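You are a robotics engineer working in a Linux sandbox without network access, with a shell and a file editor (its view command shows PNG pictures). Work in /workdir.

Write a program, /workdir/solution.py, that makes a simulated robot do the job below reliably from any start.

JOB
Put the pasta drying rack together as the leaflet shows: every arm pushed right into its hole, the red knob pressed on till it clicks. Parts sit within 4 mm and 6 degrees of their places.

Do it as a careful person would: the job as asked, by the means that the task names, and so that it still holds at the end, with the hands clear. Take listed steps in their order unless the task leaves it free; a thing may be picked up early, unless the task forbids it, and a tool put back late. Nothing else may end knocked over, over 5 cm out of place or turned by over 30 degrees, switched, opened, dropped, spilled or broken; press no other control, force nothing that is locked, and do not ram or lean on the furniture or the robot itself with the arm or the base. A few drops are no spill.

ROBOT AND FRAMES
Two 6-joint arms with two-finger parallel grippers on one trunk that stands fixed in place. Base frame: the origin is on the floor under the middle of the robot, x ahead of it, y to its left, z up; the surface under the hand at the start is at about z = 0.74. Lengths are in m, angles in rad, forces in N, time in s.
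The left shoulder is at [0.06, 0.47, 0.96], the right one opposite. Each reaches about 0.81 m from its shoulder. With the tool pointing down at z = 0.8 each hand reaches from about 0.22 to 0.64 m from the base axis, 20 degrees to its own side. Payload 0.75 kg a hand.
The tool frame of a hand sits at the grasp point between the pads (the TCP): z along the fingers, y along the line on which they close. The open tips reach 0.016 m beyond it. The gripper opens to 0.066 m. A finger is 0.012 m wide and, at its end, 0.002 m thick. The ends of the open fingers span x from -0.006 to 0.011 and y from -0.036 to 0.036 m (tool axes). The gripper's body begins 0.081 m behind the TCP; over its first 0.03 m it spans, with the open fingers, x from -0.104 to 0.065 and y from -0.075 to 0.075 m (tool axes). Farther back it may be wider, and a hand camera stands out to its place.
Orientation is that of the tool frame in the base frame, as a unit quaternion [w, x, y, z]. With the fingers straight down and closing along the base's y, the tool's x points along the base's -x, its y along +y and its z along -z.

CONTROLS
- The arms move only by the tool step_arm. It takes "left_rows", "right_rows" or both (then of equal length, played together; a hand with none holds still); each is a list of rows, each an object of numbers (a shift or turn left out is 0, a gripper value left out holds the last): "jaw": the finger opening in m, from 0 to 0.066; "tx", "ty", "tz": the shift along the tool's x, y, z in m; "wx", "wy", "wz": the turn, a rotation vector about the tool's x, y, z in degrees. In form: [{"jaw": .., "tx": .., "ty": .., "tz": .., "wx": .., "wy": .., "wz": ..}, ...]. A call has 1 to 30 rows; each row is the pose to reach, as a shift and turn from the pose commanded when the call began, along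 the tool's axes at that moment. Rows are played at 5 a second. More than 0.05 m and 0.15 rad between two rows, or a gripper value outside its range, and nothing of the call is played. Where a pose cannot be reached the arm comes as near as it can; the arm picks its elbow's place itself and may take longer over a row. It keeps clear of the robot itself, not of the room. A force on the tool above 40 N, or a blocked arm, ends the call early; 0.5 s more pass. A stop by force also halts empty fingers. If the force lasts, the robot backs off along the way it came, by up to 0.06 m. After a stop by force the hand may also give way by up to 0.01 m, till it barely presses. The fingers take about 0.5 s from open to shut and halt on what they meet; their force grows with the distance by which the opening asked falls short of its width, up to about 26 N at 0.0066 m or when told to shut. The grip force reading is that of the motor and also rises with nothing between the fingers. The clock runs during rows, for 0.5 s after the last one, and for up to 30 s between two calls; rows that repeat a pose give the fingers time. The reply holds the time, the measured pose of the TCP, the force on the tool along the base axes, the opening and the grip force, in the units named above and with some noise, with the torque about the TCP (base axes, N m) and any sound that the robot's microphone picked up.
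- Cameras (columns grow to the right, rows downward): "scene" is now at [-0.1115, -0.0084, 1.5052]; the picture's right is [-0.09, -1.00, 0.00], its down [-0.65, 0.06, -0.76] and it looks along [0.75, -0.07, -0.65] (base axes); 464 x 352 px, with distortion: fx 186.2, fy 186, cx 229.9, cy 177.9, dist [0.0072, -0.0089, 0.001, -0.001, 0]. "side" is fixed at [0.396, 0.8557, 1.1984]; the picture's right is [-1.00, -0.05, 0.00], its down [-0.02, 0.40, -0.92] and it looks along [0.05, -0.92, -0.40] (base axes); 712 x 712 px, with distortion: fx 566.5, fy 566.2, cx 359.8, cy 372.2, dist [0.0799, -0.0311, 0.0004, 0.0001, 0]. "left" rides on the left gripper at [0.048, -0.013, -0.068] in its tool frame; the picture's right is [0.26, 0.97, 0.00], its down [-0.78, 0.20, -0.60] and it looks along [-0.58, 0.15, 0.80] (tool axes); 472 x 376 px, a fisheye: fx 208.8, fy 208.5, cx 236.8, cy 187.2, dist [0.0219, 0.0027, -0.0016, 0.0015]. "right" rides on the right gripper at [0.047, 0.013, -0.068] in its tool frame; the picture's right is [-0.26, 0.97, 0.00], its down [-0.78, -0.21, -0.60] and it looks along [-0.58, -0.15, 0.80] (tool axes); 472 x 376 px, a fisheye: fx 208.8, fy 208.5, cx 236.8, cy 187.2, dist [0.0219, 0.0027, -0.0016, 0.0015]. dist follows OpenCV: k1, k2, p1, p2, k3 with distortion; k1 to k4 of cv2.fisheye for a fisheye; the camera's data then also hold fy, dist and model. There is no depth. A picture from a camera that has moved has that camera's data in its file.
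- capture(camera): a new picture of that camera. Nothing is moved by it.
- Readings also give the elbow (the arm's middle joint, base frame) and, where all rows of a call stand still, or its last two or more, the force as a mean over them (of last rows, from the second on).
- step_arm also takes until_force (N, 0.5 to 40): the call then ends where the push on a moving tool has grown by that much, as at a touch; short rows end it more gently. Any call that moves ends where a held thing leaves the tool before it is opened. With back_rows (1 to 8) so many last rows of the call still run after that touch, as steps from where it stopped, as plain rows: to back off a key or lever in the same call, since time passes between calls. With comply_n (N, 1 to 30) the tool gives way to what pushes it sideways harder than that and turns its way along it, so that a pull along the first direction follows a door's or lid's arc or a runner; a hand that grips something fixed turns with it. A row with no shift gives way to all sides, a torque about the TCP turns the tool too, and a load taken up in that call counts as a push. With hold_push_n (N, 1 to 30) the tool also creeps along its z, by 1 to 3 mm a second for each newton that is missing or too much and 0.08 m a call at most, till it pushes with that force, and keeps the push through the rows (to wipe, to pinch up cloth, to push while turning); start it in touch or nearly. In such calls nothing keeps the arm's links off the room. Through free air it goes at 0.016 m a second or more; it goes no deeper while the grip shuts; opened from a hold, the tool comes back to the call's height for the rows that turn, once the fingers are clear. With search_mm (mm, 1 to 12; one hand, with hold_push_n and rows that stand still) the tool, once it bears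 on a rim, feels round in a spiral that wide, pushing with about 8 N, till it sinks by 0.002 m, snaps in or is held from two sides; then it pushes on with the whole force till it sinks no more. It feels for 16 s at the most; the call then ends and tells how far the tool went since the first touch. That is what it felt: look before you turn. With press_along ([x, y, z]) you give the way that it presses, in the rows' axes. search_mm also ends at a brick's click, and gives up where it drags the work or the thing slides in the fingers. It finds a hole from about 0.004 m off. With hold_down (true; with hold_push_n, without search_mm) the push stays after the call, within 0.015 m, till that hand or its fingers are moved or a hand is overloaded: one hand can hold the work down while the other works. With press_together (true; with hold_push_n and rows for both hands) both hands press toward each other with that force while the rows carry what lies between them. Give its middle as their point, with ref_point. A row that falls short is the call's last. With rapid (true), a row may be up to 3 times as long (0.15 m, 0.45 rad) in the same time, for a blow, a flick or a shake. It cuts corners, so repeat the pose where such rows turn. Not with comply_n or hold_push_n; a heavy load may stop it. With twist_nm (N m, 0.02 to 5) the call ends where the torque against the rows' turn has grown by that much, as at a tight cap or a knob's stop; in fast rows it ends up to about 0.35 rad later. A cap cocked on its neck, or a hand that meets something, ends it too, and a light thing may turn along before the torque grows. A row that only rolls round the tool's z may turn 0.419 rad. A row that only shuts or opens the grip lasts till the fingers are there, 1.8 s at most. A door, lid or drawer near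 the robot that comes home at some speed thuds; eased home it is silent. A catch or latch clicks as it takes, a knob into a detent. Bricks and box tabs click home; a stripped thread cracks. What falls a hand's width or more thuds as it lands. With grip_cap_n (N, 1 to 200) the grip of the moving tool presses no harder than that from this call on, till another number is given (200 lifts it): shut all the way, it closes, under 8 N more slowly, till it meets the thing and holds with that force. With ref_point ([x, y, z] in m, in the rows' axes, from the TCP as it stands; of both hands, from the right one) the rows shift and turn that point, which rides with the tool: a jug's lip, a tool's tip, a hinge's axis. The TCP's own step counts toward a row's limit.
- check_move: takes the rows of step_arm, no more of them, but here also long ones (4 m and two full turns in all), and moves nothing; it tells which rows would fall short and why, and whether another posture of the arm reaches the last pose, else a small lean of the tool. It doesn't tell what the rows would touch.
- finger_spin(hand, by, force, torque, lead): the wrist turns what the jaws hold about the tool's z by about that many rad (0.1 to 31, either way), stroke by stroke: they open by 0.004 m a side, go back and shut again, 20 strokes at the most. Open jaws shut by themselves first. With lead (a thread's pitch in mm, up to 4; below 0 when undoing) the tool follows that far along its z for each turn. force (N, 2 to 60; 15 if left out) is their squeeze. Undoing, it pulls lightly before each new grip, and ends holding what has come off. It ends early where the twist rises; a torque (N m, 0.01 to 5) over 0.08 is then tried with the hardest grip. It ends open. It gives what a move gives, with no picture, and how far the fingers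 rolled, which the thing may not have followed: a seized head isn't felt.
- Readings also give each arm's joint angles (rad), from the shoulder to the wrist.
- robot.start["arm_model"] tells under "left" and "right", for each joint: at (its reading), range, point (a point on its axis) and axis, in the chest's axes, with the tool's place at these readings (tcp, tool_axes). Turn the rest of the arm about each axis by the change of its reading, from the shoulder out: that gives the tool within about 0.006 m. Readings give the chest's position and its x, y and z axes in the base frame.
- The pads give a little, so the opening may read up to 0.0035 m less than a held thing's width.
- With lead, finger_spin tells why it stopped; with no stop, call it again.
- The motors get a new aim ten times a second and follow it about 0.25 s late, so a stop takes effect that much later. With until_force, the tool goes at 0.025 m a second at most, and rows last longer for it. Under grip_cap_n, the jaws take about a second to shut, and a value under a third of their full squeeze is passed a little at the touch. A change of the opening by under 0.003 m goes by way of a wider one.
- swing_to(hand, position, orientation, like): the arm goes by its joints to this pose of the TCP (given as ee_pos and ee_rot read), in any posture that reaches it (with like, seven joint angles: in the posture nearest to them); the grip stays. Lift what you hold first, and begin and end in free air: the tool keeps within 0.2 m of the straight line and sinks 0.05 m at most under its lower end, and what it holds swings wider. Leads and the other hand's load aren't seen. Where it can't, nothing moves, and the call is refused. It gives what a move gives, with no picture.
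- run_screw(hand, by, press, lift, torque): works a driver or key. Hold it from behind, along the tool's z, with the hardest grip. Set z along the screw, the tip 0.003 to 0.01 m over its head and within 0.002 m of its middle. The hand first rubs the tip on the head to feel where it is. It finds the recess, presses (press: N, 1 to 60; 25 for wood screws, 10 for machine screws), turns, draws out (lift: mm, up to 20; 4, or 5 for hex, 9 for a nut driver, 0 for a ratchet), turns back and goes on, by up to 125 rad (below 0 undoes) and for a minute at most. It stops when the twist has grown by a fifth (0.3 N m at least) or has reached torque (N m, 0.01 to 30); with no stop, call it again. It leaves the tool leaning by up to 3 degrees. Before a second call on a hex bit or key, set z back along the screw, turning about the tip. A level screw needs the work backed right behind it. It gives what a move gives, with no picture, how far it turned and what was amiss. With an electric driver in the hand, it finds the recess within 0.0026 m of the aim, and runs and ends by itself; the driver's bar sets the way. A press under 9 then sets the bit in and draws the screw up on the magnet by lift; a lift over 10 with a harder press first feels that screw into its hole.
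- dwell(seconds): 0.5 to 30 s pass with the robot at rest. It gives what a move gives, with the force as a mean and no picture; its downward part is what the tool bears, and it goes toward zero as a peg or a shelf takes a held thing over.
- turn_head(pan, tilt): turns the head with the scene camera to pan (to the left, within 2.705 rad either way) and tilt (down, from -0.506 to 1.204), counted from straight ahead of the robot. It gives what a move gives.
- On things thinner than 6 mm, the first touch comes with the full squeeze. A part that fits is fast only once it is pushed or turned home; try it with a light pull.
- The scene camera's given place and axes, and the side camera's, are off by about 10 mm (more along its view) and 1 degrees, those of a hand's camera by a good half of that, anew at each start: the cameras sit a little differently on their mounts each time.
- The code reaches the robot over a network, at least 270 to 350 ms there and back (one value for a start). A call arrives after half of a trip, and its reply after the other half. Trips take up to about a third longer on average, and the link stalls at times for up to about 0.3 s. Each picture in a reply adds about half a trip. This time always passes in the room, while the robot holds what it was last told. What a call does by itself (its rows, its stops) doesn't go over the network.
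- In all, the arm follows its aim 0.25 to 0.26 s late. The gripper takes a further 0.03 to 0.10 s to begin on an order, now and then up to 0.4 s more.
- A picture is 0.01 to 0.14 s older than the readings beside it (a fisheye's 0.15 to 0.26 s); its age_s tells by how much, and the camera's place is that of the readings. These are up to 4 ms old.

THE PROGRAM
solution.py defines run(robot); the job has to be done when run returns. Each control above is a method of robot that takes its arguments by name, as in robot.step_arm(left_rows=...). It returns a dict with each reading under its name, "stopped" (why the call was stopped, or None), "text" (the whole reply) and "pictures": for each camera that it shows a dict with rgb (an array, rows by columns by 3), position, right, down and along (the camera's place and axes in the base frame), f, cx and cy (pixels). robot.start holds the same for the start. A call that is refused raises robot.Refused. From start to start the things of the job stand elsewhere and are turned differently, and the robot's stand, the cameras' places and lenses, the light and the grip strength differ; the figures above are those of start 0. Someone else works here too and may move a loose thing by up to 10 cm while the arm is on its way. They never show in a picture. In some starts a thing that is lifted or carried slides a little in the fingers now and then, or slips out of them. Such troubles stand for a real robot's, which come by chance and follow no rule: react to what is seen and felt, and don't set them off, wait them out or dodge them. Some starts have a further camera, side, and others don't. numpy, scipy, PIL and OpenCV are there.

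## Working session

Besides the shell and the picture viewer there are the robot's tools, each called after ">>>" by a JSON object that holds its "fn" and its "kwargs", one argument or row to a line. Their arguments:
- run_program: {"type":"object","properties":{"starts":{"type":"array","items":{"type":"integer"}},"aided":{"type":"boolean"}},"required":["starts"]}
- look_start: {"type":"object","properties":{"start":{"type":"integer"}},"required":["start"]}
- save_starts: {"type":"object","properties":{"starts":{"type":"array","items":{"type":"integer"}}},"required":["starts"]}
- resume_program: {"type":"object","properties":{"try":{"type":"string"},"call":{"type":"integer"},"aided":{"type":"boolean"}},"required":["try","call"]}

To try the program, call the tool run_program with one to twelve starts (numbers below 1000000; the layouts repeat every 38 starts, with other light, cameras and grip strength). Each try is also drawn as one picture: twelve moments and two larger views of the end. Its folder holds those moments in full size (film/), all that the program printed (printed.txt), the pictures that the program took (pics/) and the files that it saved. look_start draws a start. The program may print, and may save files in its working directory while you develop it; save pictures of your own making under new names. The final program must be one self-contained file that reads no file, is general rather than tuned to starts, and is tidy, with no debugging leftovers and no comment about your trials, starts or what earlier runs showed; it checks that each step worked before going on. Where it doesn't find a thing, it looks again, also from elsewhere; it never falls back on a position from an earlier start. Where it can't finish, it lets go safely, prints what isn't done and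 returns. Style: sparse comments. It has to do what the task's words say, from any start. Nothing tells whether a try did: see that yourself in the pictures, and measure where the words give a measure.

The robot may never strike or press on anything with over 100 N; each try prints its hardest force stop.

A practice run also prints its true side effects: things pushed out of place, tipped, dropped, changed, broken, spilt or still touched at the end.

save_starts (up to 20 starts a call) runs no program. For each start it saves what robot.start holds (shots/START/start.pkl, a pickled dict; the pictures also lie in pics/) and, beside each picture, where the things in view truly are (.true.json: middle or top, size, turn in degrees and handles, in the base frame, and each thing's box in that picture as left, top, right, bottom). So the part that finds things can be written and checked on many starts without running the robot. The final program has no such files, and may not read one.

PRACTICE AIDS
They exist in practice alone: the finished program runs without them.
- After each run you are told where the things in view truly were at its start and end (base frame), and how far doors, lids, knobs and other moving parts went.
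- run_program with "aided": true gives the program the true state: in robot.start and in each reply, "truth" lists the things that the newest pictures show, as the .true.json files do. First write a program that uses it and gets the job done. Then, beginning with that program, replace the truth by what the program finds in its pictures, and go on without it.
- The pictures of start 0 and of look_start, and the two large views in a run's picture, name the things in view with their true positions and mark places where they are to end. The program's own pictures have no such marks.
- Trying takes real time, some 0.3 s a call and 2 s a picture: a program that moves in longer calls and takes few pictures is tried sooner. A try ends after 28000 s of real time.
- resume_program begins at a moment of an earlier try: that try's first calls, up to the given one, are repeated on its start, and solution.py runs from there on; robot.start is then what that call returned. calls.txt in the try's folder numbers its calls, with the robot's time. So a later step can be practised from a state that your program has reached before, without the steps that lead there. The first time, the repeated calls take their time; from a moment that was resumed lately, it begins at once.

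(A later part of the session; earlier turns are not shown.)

```bash
cd /workdir; cat src/g_job.py | head -520
```

```text
# ---------------------------------------------------------------- the job

BOARD_TOP, FOOT_TOP = TABLE + BOARD_HEIGHT, TABLE + FOOT_HEIGHT
TRIES = 7
HOME = np.array([0.465, 0])
SEAT = frame(-Z * TENON_LENGTH)
FACING = {"left": 105 * DEG, "right": -105 * DEG}


@dataclass
class Spot:
    """Where a part seems to be, with the free height under the place to grip it."""
    name: str
    pose: np.ndarray
    under: float


def grasps(part, spot):
    """Ways to take the part, as cost, the part's pose, and the tool's pose in the part's frame."""
    standing = spot.pose[2, 2] > 0.9
    if part is DOWEL:
        ends, height, roll, angles = (np.eye(4), DOWN), 0.015, np.pi, (45, 55, 65)
    else:
        height = 0.028 if part is KNOB else 0.2 if standing else 0.15
        ends, roll, angles = (np.eye(4),), 0, (145, 135, 125, 155, 115, 105) if standing else (125, 115, 135, 105)
    for end, (rank, angle) in itertools.product(ends, enumerate(angles)):
        T = spot.pose @ end
        for way in np.arange(24) * 15 * DEG if standing else [heading(-T[2])]:
            G = frame(Z * height) @ turn(Z * way) @ turn(Y * angle * DEG) @ turn(Z * roll)
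            across, _, along = np.abs((T @ G)[2, :3])
            short = max(0.014 - (spot.under - 0.0005 - 0.005 * across) / max(along, 0.3), 0.005 * (part is KNOB))
            yield 0.1 * rank, T, G @ frame(-PAD - Z * min(short, 0.012))


def entry(part, H, G):
    return [H @ frame(Z * d) @ inv(part.tip) @ G for d in (-0.055 if part is POST else -0.035, 0, part.depth + 0.012)]


def vantage(target, azimuth, elevation, distance):
    """The tool's pose that shows target just clear of the fingertips."""
    R = aim(azimuth, elevation + 19 * DEG)
    return frame(target - distance * aim(azimuth, elevation)[:, 2], R) @ frame([-0.048, 0, 0.068])


class Job(Rig):
    def __init__(self, robot):
        super().__init__(robot)
        self.skew, self.foot, self.rack, self.count = np.zeros(3), None, None, 0
        self.spots, self.empty, self.tries = {}, [], 0

    def holder(self):
        return next((arm for arm in self.arms if arm.part), None)

    def park(self):
        for arm in sorted(self.arms, key=lambda arm: -arm.pose[2, 3]):
            T = frame(np.array([0.33, -0.44, 1.13]) * arm.flip, aim(0, 55 * DEG))
            if norm(gap(arm.pose, T)[:3]) > 0.03:
                arm.travel(arm.inverse(T)[0][0, 0])

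    def prepare(self):
        for arm in self.arms:
            arm.rise()
        self.park()
        self.call("turn_head", pan=0, tilt=0.85)
        for arm in self.arms:
            arm.grip(OPEN)
            if not arm.calibrate():
                raise Trouble(f"the {arm.side} camera doesn't show its fingers")

    # -------------------------------------------------------- looking

    def register(self):
        """Measures the errors of the joints' readings and of the head camera by looking at the foot from many sides."""
        self.skew, sights = np.zeros(3), []
        self.survey()
        posts = [spot.pose[1, 3] for spot in self.spots[POST][:1]]
        for arm in self.arms[::-1] if posts and posts[0] > self.foot[1, 3] else self.arms:
            for azimuth, elevation, distance in ((0, 55, 0.36), (-45, 50, 0.3), (0, 30, 0.3), (45, 45, 0.3), (20, 70, 0.28)):
                centre = self.foot[:3, 3]
                with suppress(Trouble):
                    self.watch(arm, centre, heading(centre - arm.shoulder) + azimuth * DEG, elevation * DEG, distance)
                    sights.append((arm, arm.q, inv(arm.forward(arm.q)) @ self.see_foot(arm, True)[1]))
            self.park()
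        if min(sum(sight[0] is arm for sight in sights) for arm in self.arms) < 2:
            raise Unseen("the foot wasn't seen often enough")

        def misfit(x):
            foot = frame([x[12], x[13], 0]) @ self.foot @ turn(Z * x[14])
            errors = dict(zip(self.arms, (x[:6], x[6:12])))
            gaps = [gap(foot, arm.forward(q + errors[arm]) @ T) / np.repeat([0.002, 0.012], 3) for arm, q, T in sights]
            return np.concatenate(gaps + [x[:12] / np.tile([0.03, 0.012, 0.015, 0.05, 0.035, 0.035], 2)])

        fit = least_squares(misfit, np.zeros(15), loss="soft_l1", x_scale=0.01)
        if np.abs(fit.fun).max() > 6:
            raise Trouble("the looks at the foot don't agree")
        for arm, error in zip(self.arms, (fit.x[:6], fit.x[6:12])):
            arm.error = arm.error + error
        self.skew += np.r_[fit.x[12:14], 0]

    def survey(self):
        """Finds where everything is, roughly, from the head camera."""
        self.park()
        view = View(self.picture("scene"))
        view.pose = frame(self.skew) @ view.pose
        scene = Overview(view)
        feet = scene.scan("foot", FOOT_STENCIL, stances(FOOT_TOP, 87, 3), 0.4)
        if not feet:
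            raise Unseen("the foot wasn't found")
        self.foot = feet[0][1]
        boards = [T for _, T in scene.scan("board", BOARD_STENCIL, stances(BOARD_TOP, 357, 3), 0.5, 0.17)[:2]]
        rungs = [T for board in boards for T in scene.rungs(board)]
        knobs = scene.scan("knob", KNOB_STENCIL, stances(TABLE + 0.006), 0.35)
        posts = [] if self.rack is not None else scene.scan("wood", POST_STENCIL, stances(TABLE + 0.003), 0.45)
        self.spots = {DOWEL: [Spot(f"arm {k}", T, 0.018) for k, T in enumerate(rungs)],
                      KNOB: [Spot(f"knob {k}", T, 0.028) for k, (_, T) in enumerate(knobs)],
                      POST: [Spot(f"post {k}", T, 0.2) for k, (_, T) in enumerate(posts)]}
        self.slabs = [(self.foot, (FOOT_HALF, FOOT_HALF))] + [(T, (0.155, 0.095)) for T in boards]
        self.bodies = {}
        for part, spots in self.spots.items():
            spots[:] = [] if self.holder() and self.holder().part is part and part is not DOWEL else spots
            spots.sort(key=lambda spot: sum(norm(spot.pose[:3, 3] - p) < 0.025 for p in self.empty))
            self.bodies.update({spot.name: placed(spot.pose, part.balls) for spot in spots[:8 if part is DOWEL else 1]})
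        if self.rack is not None:
            shift = np.r_[self.foot[:2, 3] - self.rack[:2, 3], 0]
            self.note_rack(frame(shift) @ self.rack if norm(shift) > 0.02 else self.rack)

    def note_rack(self, T):
        self.rack = T
        arms = [placed(H, rod(Z * 0.005, -Z * 0.117, 0.007)) for H in HOLES[:self.count]]
        self.bodies["rack"] = placed(T, np.vstack([POST.balls] + arms))

    def rack_shape(self, eye):
        return rack_shape(eye, self.count)

    def see_rack(self, arm, yaw=0.06):
        view = arm.look()
        T = view.search(self.rack_shape, self.rack, view.doubt(self.rack, 0.01, yaw)).pose
        fit = locate(view, self.rack_shape, *view.whirl(self.rack_shape, T), "rack")
        self.note_rack(view.upright(fit.pose, FOOT_TOP - TENON_LENGTH))
        return fit.pose

    def see_site(self, arm):
        seen = self.see_rack(arm)
        return self.rack, seen

    def recognise(self, view, part, spot):
        T = spot.pose
        if part is POST:
            T = locate(view, plain_post_shape, T, view.doubt(T, 0.02), "post", True).pose
            return locate(view, post_shape, *view.whirl(post_shape, T), "post").pose
        shape = (lambda eye: dowel_shape(eye, -1)) if part is DOWEL else part.shape
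        return respun(locate(view, shape, T, view.doubt(T, 0.012, 0.05), part.name, True).pose, T)

    def watch(self, arm, target, azimuth, elevation, distance, keep_off=NOTHING):
        """Takes the camera as near to the wanted view of target as it can get with room to spare."""
        tilts = [e for e in np.arange(-30, 41, 10) * DEG if e >= 0 or elevation + e > 28 * DEG]
        changes = lattice(np.arange(-60, 61, 10) * DEG, tilts, distance * np.array([0, 0.14, 0.28]))
        poses = [[vantage(target, azimuth + a, elevation + e, distance + d)] for a, e, d in changes]
        q, ease = (np.concatenate(x) for x in zip(arm.ease(poses, 0), arm.ease(poses, 1)))
        q, cost = q[ease > 0.04, 0], (np.tile(np.abs(changes) @ [1, 1.2, 8], 2) - ease)[ease > 0.04]
        self.bodies["other hand"] = keep_off
        try:
            room = self.room(arm, q, OPEN, ignore=("other arm",)) if len(q) else np.zeros(0)
            if not (room > 0.012).any():
                raise Trouble(f"the {arm.side} hand has nowhere to look from")
            cost += 60 * (0.03 - room).clip(0) + 100 * (room <= 0.012) + 0.04 * np.abs(q - arm.q).sum(1)
        finally:
            del self.bodies["other hand"]
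        arm.travel(q[cost.argmin()], OPEN)

    # -------------------------------------------------------- taking and leaving

    def entries(self, arm, part, G, holes):
        """For each way into a hole: its cost, and the postures along it."""
        q, ease = arm.ease([entry(part, H, G) for _, H in holes])
        return np.array([c for c, _ in holes]) - 3 * ease + 0.15 * np.abs(q[:, 1, 3]) + 100 * (ease < 0.04), q

    def plan(self, arm, part, spot, holes):
        """The best grasp that the arm can reach and also bring to a hole: cost, part's pose, grasp, posture before it."""
        options = list(grasps(part, spot))
        q, ease = arm.ease([[T @ G @ frame(-Z * 0.04), T @ G, frame(Z * 0.05) @ T @ G] for _, T, G in options])
        best = (100,)
        for k in np.flatnonzero(ease > 0.04):
            cost, T, G = options[k]
            cost += self.entries(arm, part, G, holes)[0].min() - 3 * ease[k] + 0.15 * abs(q[k, 1, 3])
            if cost < best[0]:
                room = self.room(arm, q[k], part.jaw, ignore=(spot.name, "other arm")).min()
                cost += 60 * max(0.004 - room, 0) + 100 * (room < -0.012)
                best = min(best, (cost, T, G, q[k, 0]), key=lambda option: option[0])
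        return best

    def close_on(self, arm, part, shape, T, G):
        """Homes in on the part from a little way off, and grips it."""
        for back in (0.015, 0):
            view = arm.look()
            pose = locate(view, shape, T, view.doubt(T, 0.002), part.name, back > 0).pose
            T = pose if part is POST else respun(pose, T)
            arm.slide(T @ G @ frame(-Z * back))
        arm.settle(T @ G, 0.0015, 3)
        held = inv(arm.pose) @ T
        arm.clasp(part.width, part is KNOB)
        if not -0.006 < arm.width - part.width < 0.003:
            self.let_go(arm, part)
            raise Trouble(f"the fingers missed the {part.name}")
        return frame(-Y * apply(held, G[:3, 3] * Z)[1]) @ held

    def fetch(self, arm, part, spot, holes):
        cost, T, G, q = self.plan(arm, part, spot, holes)
        above = [arm.trace([T @ G @ frame(-Z * 0.07), frame(Z * up) @ T @ G @ frame(-Z * back)], q)
                 for up, back in ((0.05, 0.1), (0.02, 0.1), (0.02, 0.07))]
        arm.travel(next((path[-1] for path in above if path is not None), q), part.jaw)
        try:
            spot = Spot(spot.name, self.recognise(arm.look(), part, spot), spot.under)
        except Unseen:
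            self.empty.append(spot.pose[:3, 3])
            raise
        self.bodies[spot.name] = placed(spot.pose, part.balls)
        best = self.plan(arm, part, spot, holes)
        if best[0] > 50:
            raise Trouble(f"the {part.name} is out of reach")
        _, T, G, q = best
        arm.travel(q)
        arm.held = self.close_on(arm, part, (lambda eye: dowel_shape(eye, -1)) if part is DOWEL else part.shape, T, G)
        arm.part, arm.origin = part, arm.pose @ arm.held
        del self.bodies[spot.name]
        arm.slide(frame(Z * 0.05) @ arm.pose, step=0.006)
        felt(arm)

    def fetch_any(self, part, holes):
        if not self.spots[part]:
            raise Unseen(f"the {part.name} wasn't found")
        spot = self.spots[part][0]
        cost, arm = min(((self.plan(arm, part, spot, holes)[0], arm) for arm in self.arms), key=lambda option: option[0])
        if cost > 50:
            self.empty.append(spot.pose[:3, 3])
            raise Trouble(f"the {part.name} is out of reach")
        self.fetch(arm, part, spot, holes)
        return arm

    def let_go(self, arm, part):
        arm.slide(arm.pose, free=False)
        arm.part = None
        arm.grip(part.width + 0.007)
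        arm.grip(part.jaw)
        arm.slide(arm.pose @ frame(-Z * 0.05))

    def put_back(self, arm):
        T = frame(Z * 0.002) @ arm.origin @ inv(arm.held)
        q, ease = arm.ease([[frame(Z * 0.05) @ T, T]])
        if ease[0] < 0:
            raise Trouble(f"the {arm.part.name} can't be put back")
        arm.travel(q[0, 0])
        arm.settle(frame(Z * 0.02) @ T, 0.002)
        arm.slide(T, step=0.004, free=False)
        self.let_go(arm, arm.part)

    # -------------------------------------------------------- the steps

    def bring(self, arm, holes, see, side, elevation, distance):
        """Sets up the other hand to watch, then carries the held part to the hole."""
        watcher, part = self.other(arm), arm.part
        seen = site = None
        for _ in range(4):
            options = holes()
            cost, q = self.entries(arm, part, inv(arm.held), options)
            k = cost.argmin()
            if cost[k] > 50:
                raise Stuck(f"the {part.name} can't be brought to its hole like this")
            H = options[k][1]
            if seen is not None and norm(gap(H, before)[:3]) < 0.015 and norm(gap(H, before)[3:]) < 0.3:
                break
            before, hand = H, arm.forward(q[k, 0])
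            target = apply(H, -Z * 0.025) + Z * 0.02 if part is DOWEL else H[:3, 3]
            self.watch(watcher, target, heading(hand[:3, 2]) + side * arm.flip[1] * -1, elevation, distance,
                       np.vstack(arm.body(q[k], arm.width, arm.load)))
            site, seen = see(watcher)
        arm.travel(q[k, 0])
        return watcher, site, seen, inv(site) @ H

    def see_foot(self, arm, learn=False):
        view = arm.look()
        fit = locate(view, foot_shape, self.foot, view.doubt(self.foot, 0.02, 0.07), "foot", True)
        foot = view.upright(fit.pose, FOOT_TOP)
        if learn:
            shift = foot[:3, 3] - self.foot[:3, 3]
            self.skew = self.skew + shift
            self.bodies = {name: balls + np.r_[shift, 0] for name, balls in self.bodies.items()}
            self.slabs = [(frame(shift) @ T, half) for T, half in self.slabs]
        self.foot = foot
        return foot, fit.pose

    def work_place(self):
        """The place for the foot that suits both arms best, with a clear way to it and room to turn."""
        start = self.foot[:3, 3]
        places = lattice(np.arange(0.38, 0.6, 0.01), np.arange(-0.14, 0.15, 0.01), [FOOT_TOP])
        ways = start + (places - start)[:, None] * np.linspace(0.3, 1, 8)[:, None]
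        room = {k: norm((np.abs(apply(inv(T), ways)[..., :2]) - half).clip(0), axis=2) for k, (T, half) in enumerate(self.slabs[1:])}
        room.update({name: norm(ways[..., None, :2] - balls[:, :2], axis=3).min(2) - 0.02
                     for name, balls in self.bodies.items() if name != "rack"})
        cost = norm((places[:, :2] - HOME) * [1.5, 1], axis=1)
        cost += 10 * (0.126 - np.min([*room.values(), np.ones(ways.shape[:2])], 0)).clip(0).max(1)
        lasting = [r[:, -1] for name, r in room.items() if not str(name).startswith("post")]
        return places[np.argmin(cost + 0.5 * (0.17 - np.min([*lasting, np.ones(len(places))], 0)).clip(0))]

    def astray(self):
        return (self.work_place() - self.rack[:3, 3]) * [1, 1, 0]

    def draw_foot(self):
        """Slides the foot, by the fingertips in its socket, to where both hands can work at it."""
        self.survey()
        shift = self.work_place() - self.foot[:3, 3]
        if norm(shift) < 0.04:
            return
        choices = []
        for arm, pitch, swerve in itertools.product(self.arms, (75, 65, 55), (0, -25, 25, -50, 50)):
            R = aim(heading(self.foot[:3, 3] - arm.shoulder) + swerve * DEG, pitch * DEG)
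            T = frame(self.foot[:3, 3] - Z * 0.009, R) @ frame([-PAD[0], 0, -0.016])
            q, ease = arm.ease([[frame(s) @ T for s in (Z * 0.06, Z * 0, shift / 2, shift, shift + Z * 0.04)]])
            room = self.room(arm, q[0] - 0.04 * np.eye(6)[1], 0, ignore=("other arm",)).min()
            choices.append((0.01 * (abs(swerve) - pitch) - 2 * ease[0] + 60 * max(0.01 - room, 0) + 100 * (ease[0] < 0.04), arm, T))
        cost, arm, T = min(choices, key=lambda choice: choice[0])
        if cost > 50:
            return
        G = inv(self.foot) @ T
        arm.travel(arm.inverse(frame(Z * 0.06) @ T)[0][0, 0], OPEN)
        T = self.see_foot(arm)[1] @ G
        arm.grip(0)
        arm.slide(frame(Z * 0.02) @ T)
        arm.settle(frame(Z * 0.018) @ T, 0.002)
        arm.slide(T, step=0.005, free=False)
        arm.slide(frame(shift + unit(shift) * 0.008) @ T, step=0.005, free=False)
        arm.slide(frame(-unit(shift) * 0.003) @ arm.pose, frame(Z * 0.05) @ arm.pose, free=False)
        arm.grip(OPEN)

    def sockets(self):
        """The four ways the post fits the foot; those that face the first hole to a hand cost least."""
        return [(0.4 * min(abs(wrap(heading((self.foot @ Q)[:, 0]) - way)) for way in FACING.values()), self.foot @ Q @ DOWN)
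                for Q in QUARTERS]

    def set_post(self):
        self.survey()
        arm = self.holder() or self.fetch_any(POST, self.sockets())
        watcher, site, seen, hole = self.bring(arm, self.sockets, self.see_foot, 100 * DEG, 35 * DEG, 0.165)
        joint = Joint(arm, watcher, foot_shape, site, seen, hole)
        joint.drive(joint.enter())
        self.let_go(arm, POST)
        self.bodies["post"] = placed(site @ hole @ DOWN @ SEAT, POST.balls)
        seat = joint.last @ hole @ DOWN @ SEAT
        x = gap(seat, locate(watcher.look(), self.rack_shape, seat, spread(0.005, 0.04), "post", True).pose)
        if abs(x[2]) > 0.004 or norm(x[:2]) > 0.007:
            raise Trouble("the post isn't down in the foot")
        self.note_rack(site @ hole @ DOWN @ SEAT)

    def turn_rack(self, angle):
        """Turns the rack by the top of its post, by as much of the angle as one stroke allows, walking it toward its place."""
        options, tracks = [], []
        for share, (rank, pitch), way in itertools.product((1, 0.7, 0.5, 0.3), enumerate((50, 40, 60)), np.arange(24) * 15 * DEG):
            G, stroke = frame(Z * (0.231 if self.count > 6 else 0.224), aim(way, pitch * DEG)) @ frame(-PAD), angle * share + np.sign(angle) * 5 * DEG
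            track = [self.rack @ turn(Z * a) @ G for a in np.linspace(0, stroke, 9)]
            tracks.append([frame(Z * 0.02) @ track[0] @ frame(-Z * 0.06)] + track + [track[-1] @ frame(-Z * 0.05)])
            options.append((2 * (1 - share) + 0.1 * rank, G, stroke))
        choices = []
        for arm in (arm for arm in self.arms if not arm.part):
            q, ease = arm.ease(tracks)
            choices += [(options[k][0] - 2 * ease[k] + 0.1 * np.abs(q[k, :, 3]).max(), arm, q[k, 0], *options[k][1:])
                        for k in np.flatnonzero(ease > 0.1)]
        if not choices:
            raise Trouble("the rack is out of reach")
        _, arm, q, G, stroke = min(choices, key=lambda choice: choice[0])
        arm.travel(q, OPEN)
        T = self.see_rack(arm)
        arm.slide(T @ G @ frame(-Z * 0.035))
        self.close_on(arm, POST, self.rack_shape, T, G)
        start, centre, astray = arm.pose, apply(arm.pose, PAD), self.astray()
        shift = unit(astray) * min(norm(astray), 0.012 * abs(stroke))
        try:
            arm.slide(*[frame(centre + shift * t) @ turn(Z * stroke * t) @ frame(-centre) @ start
                        for t in np.linspace(0, 1, 30)[1:]], free=False)
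        finally:
            made = rotvec(arm.pose @ inv(start))[2]
            self.note_rack(frame(shift * made / stroke) @ self.rack @ turn(Z * np.sign(made) * max(abs(made) - 4 * DEG, 0)))
            self.let_go(arm, POST)
        self.see_rack(arm, 0.12)

    def needed_turn(self, arm, i):
        """How far to turn the rack so that the arm can work at hole i."""
        G = inv(arm.held) if arm.part else next(grasps(DOWEL, Spot("", frame(R=aim(0, 0)), 1)))[2]
        off = wrap(FACING[arm.side] - heading(-(self.rack @ HOLES[i])[:, 2]))
        angles = np.r_[0, off + np.arange(-40, 41, 5) * DEG]
        ease = arm.ease([entry(DOWEL, self.rack @ turn(Z * a) @ HOLES[i], G) for a in angles])[1]
        if abs(off) < 28 * DEG and ease[0] > 0.1:
            return 0
        near = np.minimum(np.minimum(ease[1:-2], ease[2:-1]), ease[3:])
        return angles[2:-1][np.argmax(near - 0.25 * np.abs(angles[2:-1] - off))]

    def face(self, arm, i):
        for k in range(10):
            angle = self.needed_turn(arm, i)
            if not angle and (k > 4 or norm(self.astray() * [1.5, 1, 0]) < 0.06):
                return
            self.turn_rack(angle or np.pi / 2)
            self.park()
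        raise Trouble("the rack wouldn't turn")

    def fetch_dowel(self, i):
        options = []
        for arm in self.arms:
            angle = self.needed_turn(arm, i)
            holes = [(0, self.rack @ turn(Z * angle) @ HOLES[i])]
            for spot in self.spots[DOWEL]:
                tried = sum(norm(spot.pose[:3, 3] - p) < 0.025 for p in self.empty)
                options.append((self.plan(arm, DOWEL, spot, holes)[0] + abs(angle) + 3 * tried, arm, spot))
        cost, arm, spot = min(options, key=lambda option: option[0], default=(100, None, None))
        if cost > 50:
            raise Unseen("no arm was found within reach")
        self.face(arm, i)
        self.fetch(arm, DOWEL, spot, [(0, self.rack @ HOLES[i])])
        return arm

    def insert_dowel(self, i):
        arm = self.holder()
        if arm:
            self.face(arm, i)
        arm = arm or self.fetch_dowel(i)
        watcher, site, seen, hole = self.bring(arm, lambda: [(0, self.rack @ HOLES[i])], self.see_site, 80 * DEG, 8 * DEG, 0.15)
        joint = Joint(arm, watcher, partial(rack_shape, count=i), site, seen, hole)
        joint.stroke(joint.enter())
        self.count = i + 1
        self.note_rack(self.rack)
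        self.let_go(arm, DOWEL)

    def gauge(self, arm, i):
        """How deep arm i sits in its hole, and its pose."""
        view = arm.look()
        rack = locate(view, self.rack_shape, self.rack, view.doubt(self.rack, 0.008, 0.06), "rack", True).pose
        H, cov = rack @ HOLES[i], spread([0.0015, 0.0015, 0.002], 0.03, Z * 0.05)
        fit = best_fit(view.refine(DOWEL.sunk_shape, H @ frame(Z * (d - DOWEL_HALF)), cov) for d in np.arange(0.003, 0.034, 0.003))
        if fit.share < 0.45:
            raise Unseen(f"arm {i + 1} wasn't seen in its hole")
        return apply(inv(H) @ fit.pose, Z * DOWEL_HALF)[2], respun(fit.pose, H)

    def seat_dowel(self, i):
        """Measures arm i from where it can be gripped, and strokes it on while it stands proud."""
        T, options = self.rack @ HOLES[i] @ frame(Z * (HOLE_DEPTH - DOWEL_HALF)), []
        for arm, angle in itertools.product(self.arms, (45, 55, 65)):
            G = turn(Y * angle * DEG) @ turn(Z * np.pi) @ frame(-PAD)
            q, ease = arm.ease([[T @ G @ frame(-Z * (0.05 + 0.01 * (self.tries % 3))), T @ G, T @ frame(Z * 0.015) @ G]])
            options.append((norm(q[0, 0] - arm.q) + 100 * (ease[0] < 0.02), arm, G, q[0, 0]))
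        cost, arm, G, q = min(options, key=lambda option: option[0])
        if cost > 50:
            raise Trouble(f"arm {i + 1} is out of reach")
        arm.travel(q, DOWEL.jaw)
        for least in (0.0265, 0.026, 0.0255):
            depth, T = self.gauge(arm, i)
            if depth > least:
                return
            arm.slide(T @ G @ frame(-Z * 0.015))
            arm.settle(T @ G, 0.0015)
            arm.grip(DOWEL.width + 0.007)
            arm.grip(0, 1)
            arm.nudge(*np.outer(np.linspace(0.002, HOLE_DEPTH + 0.012 - depth, 8), T[:3, 2]))
            self.let_go(arm, DOWEL)
        raise Trouble(f"arm {i + 1} wouldn't go right in")

    def set_dowel(self, i):
        self.survey()
        if self.count == i or len(self.spots[DOWEL]) > 7 - i:
            self.count = i
            self.insert_dowel(i)
        self.seat_dowel(i)

    def crowns(self):
        return [(0, self.rack @ frame(Z * POST_LENGTH) @ turn(Z * a) @ DOWN) for a in np.arange(24) * 15 * DEG]

    def set_knob(self):
        self.survey()
        arm = self.holder() or self.fetch_any(KNOB, self.crowns())
        watcher, site, seen, hole = self.bring(arm, self.crowns, self.see_site, 105 * DEG, 15 * DEG, 0.145)
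        joint, snaps = Joint(arm, watcher, self.rack_shape, site, seen, hole), self.snaps
        joint.enter()
        for force in (4, 8, 14, 22):
            if self.snaps == snaps:
                self.call("step_arm", **{arm.side + "_rows": [{}] * 10}, hold_push_n=force, press_along=(-arm.pose[2, :3]).tolist())
        arm.resync()
        self.let_go(arm, KNOB)
        if self.snaps == snaps:
            raise Trouble("the knob didn't click")

    # -------------------------------------------------------- carrying on after trouble

    def recover(self, trouble):
        for arm in self.arms:
            if arm.part and arm.width < arm.part.width - 0.007:
                arm.part = None
            with suppress(Trouble):
                if not arm.part:
                    arm.grip(max(arm.width, DOWEL.jaw))
                arm.slide(frame(Z * 0.03) @ arm.pose @ frame(-Z * 0.03))
        if self.holder() and (isinstance(trouble, Stuck) and self.tries or self.tries == 3):
            with suppress(Trouble):
                self.put_back(self.holder())

    def attempt(self, step, *arguments):
        for self.tries in range(TRIES):
            try:
                return step(*arguments)
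            except Trouble as trouble:
                self.recover(trouble)
                if self.tries == TRIES - 1:
                    raise

    def assemble(self):
        self.attempt(self.prepare)
        self.attempt(self.register)
        self.attempt(self.draw_foot)
        self.attempt(self.set_post)
        for i in range(8):
            self.attempt(self.set_dowel, i)
        self.attempt(self.set_knob)
        self.attempt(self.park)
```

```bash
cd /workdir; cat src/e_rig.py src/d_arm.py
```

```text
# ---------------------------------------------------------------- driving the robot

OPEN = 0.066


class Trouble(Exception):
    """A step didn't work."""


class Unseen(Trouble):
    """A thing wasn't where it was looked for."""


class Stuck(Trouble):
    """The held part has to be put down and taken anew."""


def friction_band(chain, q):
    """How far each joint rests from its command after a move up, and after a move down."""
    elbow, wrist, T = chain.links(q)
    way = unit(wrist - chain.shoulder - np.outer(wrist[:, 2] - chain.shoulder[2], Z))
    e, w, t = (((p - chain.shoulder) * way).sum(1) for p in (elbow, wrist, T[:, :3, 3]))
    a, b = (e + w + t)[:, None] / 3, ((w + t) / 2 - e)[:, None]
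    up = np.array([-2.9, -0.4, -4, -2.6, -3, -2.3]) + a * [0, 14, 0, 0, 0, 0] + b * [0, 0, 19, 0, 0, 0]
    down = np.array([2.7, 0.5, 3.3, 0.7, 4, 1]) + a * [0, 85, 0, 0, 0, 0] + b * [0, 0, 39, 0, 0, 0]
    return up / 1000, down / 1000


def straight(A, B, step=0.01):
    x = gap(A, B)
    n = int(max(norm(x[:3]) / step, norm(x[3:]) / (5 * step))) + 1
    return [A @ twist(x * (k + 1) / n) for k in range(n)]


class Arm(Chain):
    """Poses and postures are true ones, the readings' error taken out; only command and orders are in the robot's terms."""

    def __init__(self, rig, side):
        super().__init__(side)
        self.rig, self.side = rig, side
        self.error, self.bias = np.zeros(6), np.zeros(6)
        self.command = self.pose
        self.mount = self.camera_fix = None
        self.part = self.held = self.origin = None

    def reading(self, name):
        return self.rig.state[f"{self.side}_{name}"]

    @property
    def q(self):
        return np.delete(self.reading("joint angles"), 2) + self.error

    @property
    def correction(self):
        return self.forward(self.q) @ inv(self.forward(self.q - self.error))

    @property
    def pose(self):
        R = Rotation.from_quat(np.roll(self.reading("ee_rot"), -1)).as_matrix()
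        return self.correction @ frame(self.reading("ee_pos"), R)

    @property
    def width(self):
        return self.reading("width")

    @property
    def load(self):
        return placed(self.held, self.part.balls) if self.part else NOTHING

    def balls(self):
        return self.body(self.q, self.width, self.load)[0]

    def play(self, poses, jaw=None, **options):
        rows = []
        for T in poses:
            rows += straight(rows[-1] if rows else self.command, T, 0.028)
        for k in range(0, len(rows), 30):
            shifts = [gap(self.command, T) * np.repeat([1, 1 / DEG], 3) for T in rows[k:k + 30]]
            shifts = [dict(zip(("tx", "ty", "tz", "wx", "wy", "wz"), x.tolist())) for x in shifts]
            shifts = shifts if jaw is None else [dict(x, jaw=jaw) for x in shifts]
            reply = self.rig.call("step_arm", **{self.side + "_rows": shifts}, **options)
            self.command = rows[k:k + 30][-1]
            if reply["stopped"]:
                self.resync()
                raise Trouble(f"the {self.side} arm was stopped: {reply['stopped']}")

    def lead(self, path, before):
        """The commands that bring the joints to the postures of path in spite of friction and sag."""
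        way = np.clip(np.diff(path, axis=0, prepend=before[None]) / 0.001, -1, 1)
        up, down = friction_band(self, path)
        return path - (up + down) / 2 - way * (up - down) / 2 - self.bias - self.error

    def exact_q(self):
        path = self.trace([self.pose], self.q)
        return self.q if path is None else path[0]

    def learn(self, q):
        miss = self.exact_q() - q
        if np.abs(miss).max() < 0.1:
            self.bias = np.clip(self.bias + 0.6 * np.clip(miss, -0.02, 0.02), -0.04, 0.04)

    def swing(self, q):
        order = self.lead(q[None], self.q)[0]
        T = self.forward(order)
        reply = self.rig.call("swing_to", hand=self.side, position=T[:3, 3].tolist(), like=np.insert(order, 2, 0).tolist(),
                              orientation=np.roll(Rotation.from_matrix(T[:3, :3]).as_quat(), 1).tolist())
        self.command = T
        return reply

    def resync(self):
        try:
            self.swing(self.q)
        except Trouble:
            self.command = inv(self.correction) @ self.pose

    def slide(self, *poses, step=0.01, free=True, **options):
        """Straight from where the hand is through the poses; free: nothing is touched at the end."""
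        line_up = [self.pose]
        for T in poses:
            line_up += straight(line_up[-1], T, step)
        path = self.trace(line_up[1:], self.q)
        if path is None:
            raise Trouble(f"the {self.side} arm can't reach")
        self.play(self.forward(self.lead(path, self.exact_q())), **options)
        if free:
            self.learn(path[-1])

    def settle(self, T, tolerance=0.001, tries=4):
        for _ in range(tries):
            x = gap(self.pose, T)
            if norm(x[:3]) < tolerance and norm(x[3:]) < 15 * tolerance:
                break
            self.slide(T)

    def glide(self, q, **options):
        self.play(self.forward(self.lead(steps(self.q, q), self.q)), **options)

    def rise(self, height=1.1):
        """Lifts the hand by the shoulder, which takes it straight up at first."""
        path = self.q - np.outer(np.arange(0, 1, 0.02), np.eye(6)[1])
        self.glide(path[np.argmax(self.forward(path)[:, 2, 3] > height)])

    def nudge(self, *shifts, **options):
        """Small moves on from the present command, with the slack of joints that turn back taken up first."""
        q = self.exact_q()
        path, order = self.trace([frame(shift) @ self.pose for shift in shifts], q), self.trace([self.command], q)
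        if path is None or order is None:
            raise Trouble(f"the {self.side} arm can't reach")
        orders, order = [], order[0]
        for before, goal in zip([q, *path], path):
            way = np.sign(goal - before) * (np.abs(goal - before) > 0.0015)
            order = order + goal - before
            order = order + way * (way * (self.lead(goal[None], before)[0] - order) - 0.004).clip(0)
            orders.append(order)
        self.play(self.forward(np.array(orders)), **options)

    def stages(self, a, b):
        """Splits a joint move so that the tool runs nearly straight in each part."""
        tips = self.forward(np.linspace(a, b, 9))[:, :3, 3]
        if norm(tips - np.linspace(tips[0], tips[-1], 9), axis=1).max() < 0.035 and np.abs(b - a).max() < 2:
            return [b]
        return self.stages(a, (a + b) / 2) + self.stages((a + b) / 2, b)

    def travel(self, goal, jaw=None, ignore=()):
        width = max(self.width, jaw or 0)
        route = find_path(self, self.q, goal, lambda q: self.rig.room(self, q, width, self.load, ignore))
        if route is None:
            raise Trouble(f"no clear way for the {self.side} arm")
        for a, b in zip(route, route[1:]):
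            for q in self.stages(a, b):
                try:
                    stopped = self.swing(q)["stopped"]
                except Trouble:
                    stopped = self.glide(q)
                if stopped or np.abs(self.q - q).max() > 0.25:
                    self.resync()
                    raise Trouble(f"the {self.side} arm was stopped on its way: {stopped}")
        self.learn(goal)
        if jaw is not None and abs(jaw - self.width) > 0.002:
            self.grip(jaw)

    def grip(self, jaw, force=200):
        self.play([self.command] * 2, min(jaw, OPEN), grip_cap_n=force)

    def clasp(self, width, gently):
        """Shuts with full force; gently at first, for a thing that tips easily."""
        self.grip(width + 0.007)
        if gently:
            self.grip(0, 4)
        before = self.reading("grasp_force")
        self.grip(0)
        if gently and self.reading("grasp_force") < before + 3:
            self.grip(width + 0.004)
            self.grip(0)

    def look(self):
        view = View(self.rig.picture(self.side))
        view.pose = self.correction @ view.pose @ self.camera_fix
        view.tool = view.pose @ inv(self.mount)
        return view.without(finger_hulls(view.tool, self.part.width if self.part else self.width))

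    def calibrate(self):
        """Finds how the camera truly sits on the hand from the outline of the open fingers."""
        view = View(self.rig.picture(self.side))
        fit = view.search(fingers_shape(self.width), self.pose, spread(0.006, 0.008, view.eye(self.pose)), 4000)
        if fit.share < 0.65:
            return False
        self.mount = inv(fit.pose) @ view.pose
        self.camera_fix = inv(view.pose) @ self.pose @ self.mount
        return True


class Rig:
    def __init__(self, robot):
        self.robot, self.state = robot, robot.start
        self.left, self.right = Arm(self, "left"), Arm(self, "right")
        self.arms = self.left, self.right
        self.bodies, self.slabs, self.snaps = {}, [], 0

    def call(self, name, **arguments):
        try:
            reply = getattr(self.robot, name)(**arguments)
        except self.robot.Refused as refusal:
            raise Trouble(f"{name} was refused: {refusal}")
        self.snaps += any(word in str(reply.get("heard")) for word in ("snap", "click"))
        if "left_ee_pos" in reply:
            self.state = reply
        return reply

    def picture(self, camera):
        return self.call("capture", camera=camera)["pictures"][camera]

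    def other(self, arm):
        return self.left if arm is self.right else self.right

    def room(self, arm, q, width, load=NOTHING, ignore=()):
        """How clear the arm is of the table, the things and the other arm in each posture."""
        bodies = arm.body(q, width, load)
        things = [balls for name, balls in self.bodies.items() if name not in ignore]
        things += [] if "other arm" in ignore else [self.other(arm).balls()]
        x, z, r = bodies[..., 0], bodies[..., 2], bodies[..., 3]
        room = np.minimum(spacing(bodies, np.vstack(things + [NOTHING])), z - r - TABLE)
        for T, half in self.slabs:
            P = apply(inv(T), bodies[..., :3])
            outside = np.dstack([np.abs(P[..., :2]) - half, P[..., 2]])
            room = np.minimum(room, norm(outside.clip(0), axis=2) - r)
        trunk = np.maximum(x - 0.17, z - 0.92) - r
        return np.minimum(room, trunk).min(1)


# ---------------------------------------------------------------- arm geometry and path planning

SHOULDER = np.array([0.06, -0.47, 0.96])
UPPER, FORE, HAND, BEND = 0.30594, 0.3, 0.2, 0.1974
LOW = np.array([-3.054, -1.815, 0.035, -3.054, -1.833, -3.054])
HIGH = np.array([3.054, 1.2217, 3.107, 3.054, 2.199, 3.054])

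# Bodies are sets of balls: x, y, z, radius.
FINGER = np.array([[3, 2, 11, 6], [3, 4, 0, 9], [3, 7, -13, 13], [-7, 11, -28, 13], [14, 11, -28, 13],
                   [-10, 15, -42, 15], [18, 15, -42, 15], [3, 18, -62, 22]]) / 1000
PALM = np.array([[x, y, -85, 20] for x in (-11, 17) for y in (-60, -30, 0, 30, 60)]
                + [[56, 13, -80, 14], [-4, 0, -110, 32], [0, 0, -145, 37], [0, 0, -175, 35], [0, 0, -200, 35],
                   [-80, 0, -112, 30], [-45, 0, -120, 20]]) / 1000
NOTHING = np.zeros((0, 4))


def rod(a, b, r):
    n = int(norm(np.subtract(b, a)) / max(1.2 * r, 0.015)) + 2
    return np.c_[np.linspace(a, b, n), np.full(n, r)]


def placed(T, balls):
    return np.c_[apply(T, balls[:, :3]), balls[:, 3]]


def shell(balls):
    """Points on the skin of the balls."""
    return (balls[:, None, :3] + balls[:, None, 3:] * unit(lattice(*[(-1, 0, 1)] * 3))).reshape(-1, 3)


def spin(axis, angles):
    return rot(np.outer(angles, axis))


class Chain:
    """Kinematics of one arm, for many postures at once; the left arm mirrors the right."""

    def __init__(self, side):
        self.flip = np.array([1, -1.0 if side == "left" else 1, 1])
        self.shoulder = SHOULDER * self.flip

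    def links(self, q):
        q = np.atleast_2d(q)
        base = spin(Z, q[:, 0])
        elbow = SHOULDER + (base @ spin(Y, q[:, 1] + BEND))[..., 2] * UPPER
        fore = base @ spin(Y, q[:, 1] + q[:, 2])
        wrist = elbow + fore[..., 2] * FORE
        R = fore @ spin(Z, q[:, 3]) @ spin(Y, q[:, 4]) @ spin(Z, q[:, 5])
        T = np.tile(np.eye(4), (len(q), 1, 1))
        T[:, :3, :3], T[:, :3, 3] = R * np.outer(self.flip, self.flip), (wrist + R[..., 2] * HAND) * self.flip
        return elbow * self.flip, wrist * self.flip, T

    def forward(self, q):
        T = self.links(q)[2]
        return T if np.ndim(q) == 2 else T[0]

    def inverse(self, T):
        """Both wrist solutions for each pose, and their margin to the limits (below 0: out of reach)."""
        T = np.reshape(T, (-1, 4, 4))
        R = T[:, :3, :3] * np.outer(self.flip, self.flip)
        w = T[:, :3, 3] * self.flip - R[..., 2] * HAND - SHOULDER
        reach = norm(w, axis=1)
        d = np.clip(reach, 0.05, UPPER + FORE - 1e-6)
        yaw, lean = np.arctan2(w[:, 1], w[:, 0]), np.arctan2(norm(w[:, :2], axis=1), w[:, 2])
        upper = lean - np.arccos((UPPER ** 2 + d * d - FORE ** 2) / (2 * UPPER * d))
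        fore = lean + np.arccos((FORE ** 2 + d * d - UPPER ** 2) / (2 * FORE * d))
        W = (spin(Z, yaw) @ spin(Y, fore)).transpose(0, 2, 1) @ R
        q = np.stack([np.c_[yaw, upper - BEND, fore - upper + BEND, np.arctan2(s * W[:, 1, 2], s * W[:, 0, 2]),
                            s * np.arccos(np.clip(W[:, 2, 2], -1, 1)), np.arctan2(s * W[:, 2, 1], -s * W[:, 2, 0])]
                      for s in (1, -1)], 1)
        margin = np.minimum(np.minimum(q - LOW, HIGH - q).min(2), 6 * (UPPER + FORE - reach)[:, None])
        return q, margin

    def trace(self, poses, q):
        """The postures that lead on from q through the poses; None if the arm can't follow."""
        path = []
        for options, margin in zip(*self.inverse(np.array(poses))):
            k = np.abs(options - q).max(1).argmin()
            if margin[k] < 0 or np.abs(options[k] - q).max() > 1.7:
                return None
            q = options[k]
            path.append(q)

    def ease(self, tracks, branch=0):
        """Postures along each track of poses, and how easily the arm follows it (below 0: it can't)."""
        q, margin = self.inverse(np.array(tracks))
        q = q[:, branch].reshape(len(tracks), -1, 6)
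        margin = np.minimum(margin[:, branch].reshape(q.shape[:2]), np.abs(q[..., 4]) - 0.15).min(1)
        return q, np.clip(1.3 - np.abs(np.diff(q, axis=1, prepend=q[:, :1])).max((1, 2)), None, margin.clip(None, 0.35))

    def body(self, q, width, load=NOTHING):
        """Balls of fingers, load, palm and arm, in that order, for each posture."""
        elbow, wrist, T = self.links(q)
        finger = FINGER + [0, width / 2, 0, 0]
        hand = np.vstack([finger, finger * [1, -1, 1, 1], load, PALM * np.r_[self.flip, 1]])
        centres = hand[:, :3] @ T[:, :3, :3].transpose(0, 2, 1) + T[:, None, :3, 3]
        arm = [wrist + (elbow - wrist) * t for t in np.linspace(0.13, 1, 7)] + [(elbow + self.shoulder) / 2]
        radii = np.r_[hand[:, 3], [0.036] * 6, 0.05, 0.05]
        centres = np.concatenate([centres, np.stack(arm, 1)], 1)
        return np.concatenate([centres, np.broadcast_to(radii[:, None], centres.shape[:2] + (1,))], 2)


def spacing(bodies, balls):
    """For each ball of each body, the room to the nearest of the other balls."""
    if not len(balls):
        return np.ones(bodies.shape[:2])
    P, O = np.float32(bodies[..., :3].reshape(-1, 3)), np.float32(balls[:, :3])
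    near = [(np.sqrt(np.maximum((p * p).sum(1)[:, None] - 2 * p @ O.T + (O * O).sum(1), 0)) - np.float32(balls[:, 3])).min(1)
            for p in np.array_split(P, len(P) // 4000 + 1)]
    return np.concatenate(near).reshape(bodies.shape[:2]) - bodies[..., 3]


def steps(a, b, size=0.06):
    n = int(np.abs((b - a) * [1, 1, 1, 0.55, 0.55, 0.45]).max() / size) + 1
    return a + np.outer(np.arange(1, n + 1) / n, b - a)


def find_path(chain, start, goal, room):
    """Via postures from start to goal that keep clear of everything; room rates postures."""
    rng = np.random.default_rng(1)
    ends = room(np.array([start, goal]))
    nodes = [start, goal]
    for q in (start, goal):
        T = chain.forward(q)
        for up, back in ((0.06, 0), (0, 0.06), (0.06, 0.06), (0.15, 0.03), (0.1, 0.12), (0.25, 0.1)):
            lifted = chain.trace([frame(Z * up * t) @ T @ frame(-Z * back * t) for t in (0.3, 0.6, 1)], q)
            nodes += [] if lifted is None else [lifted[-1]]
    mixes = start + np.outer(rng.random(60), goal - start) + rng.normal([0, -0.35, 0, 0, 0, 0], 0.3, (60, 6))
    mixes = np.clip(mixes, LOW + 0.1, HIGH - 0.1)
    nodes = np.vstack([nodes, mixes[room(mixes) > 0.05][:16]])
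    cost = norm((nodes[:, None] - nodes) * [1, 1, 1, 0.3, 0.4, 0.2], axis=2) + 0.05
    checked = set()
    while True:
        total, before = dijkstra(np.where(np.isfinite(cost), cost, 0), indices=0, return_predecessors=True)
        if not np.isfinite(total[1]):
            return None
        route = [1]
        while route[0]:
            route.insert(0, before[route[0]])
        fresh = [edge for edge in zip(route, route[1:]) if edge not in checked]
        if not fresh:
            return nodes[route]
        for a, b in fresh:
            path = steps(nodes[a], nodes[b], 0.025)
            free, tips = room(path), chain.forward(path)[:, :3, 3]
            away = norm(tips[:, None] - chain.forward(nodes[:2])[:, :3, 3], axis=2)
            needed = np.minimum((ends - 0.004 + 0.1 * away).min(1), 0.015)
            wanted = np.minimum((ends + 0.4 * away).min(1), 0.05)
            cost[a, b] += np.inf if (free < needed).any() else 12 * np.maximum(wanted - free, 0).sum()
            checked.add((a, b))
```

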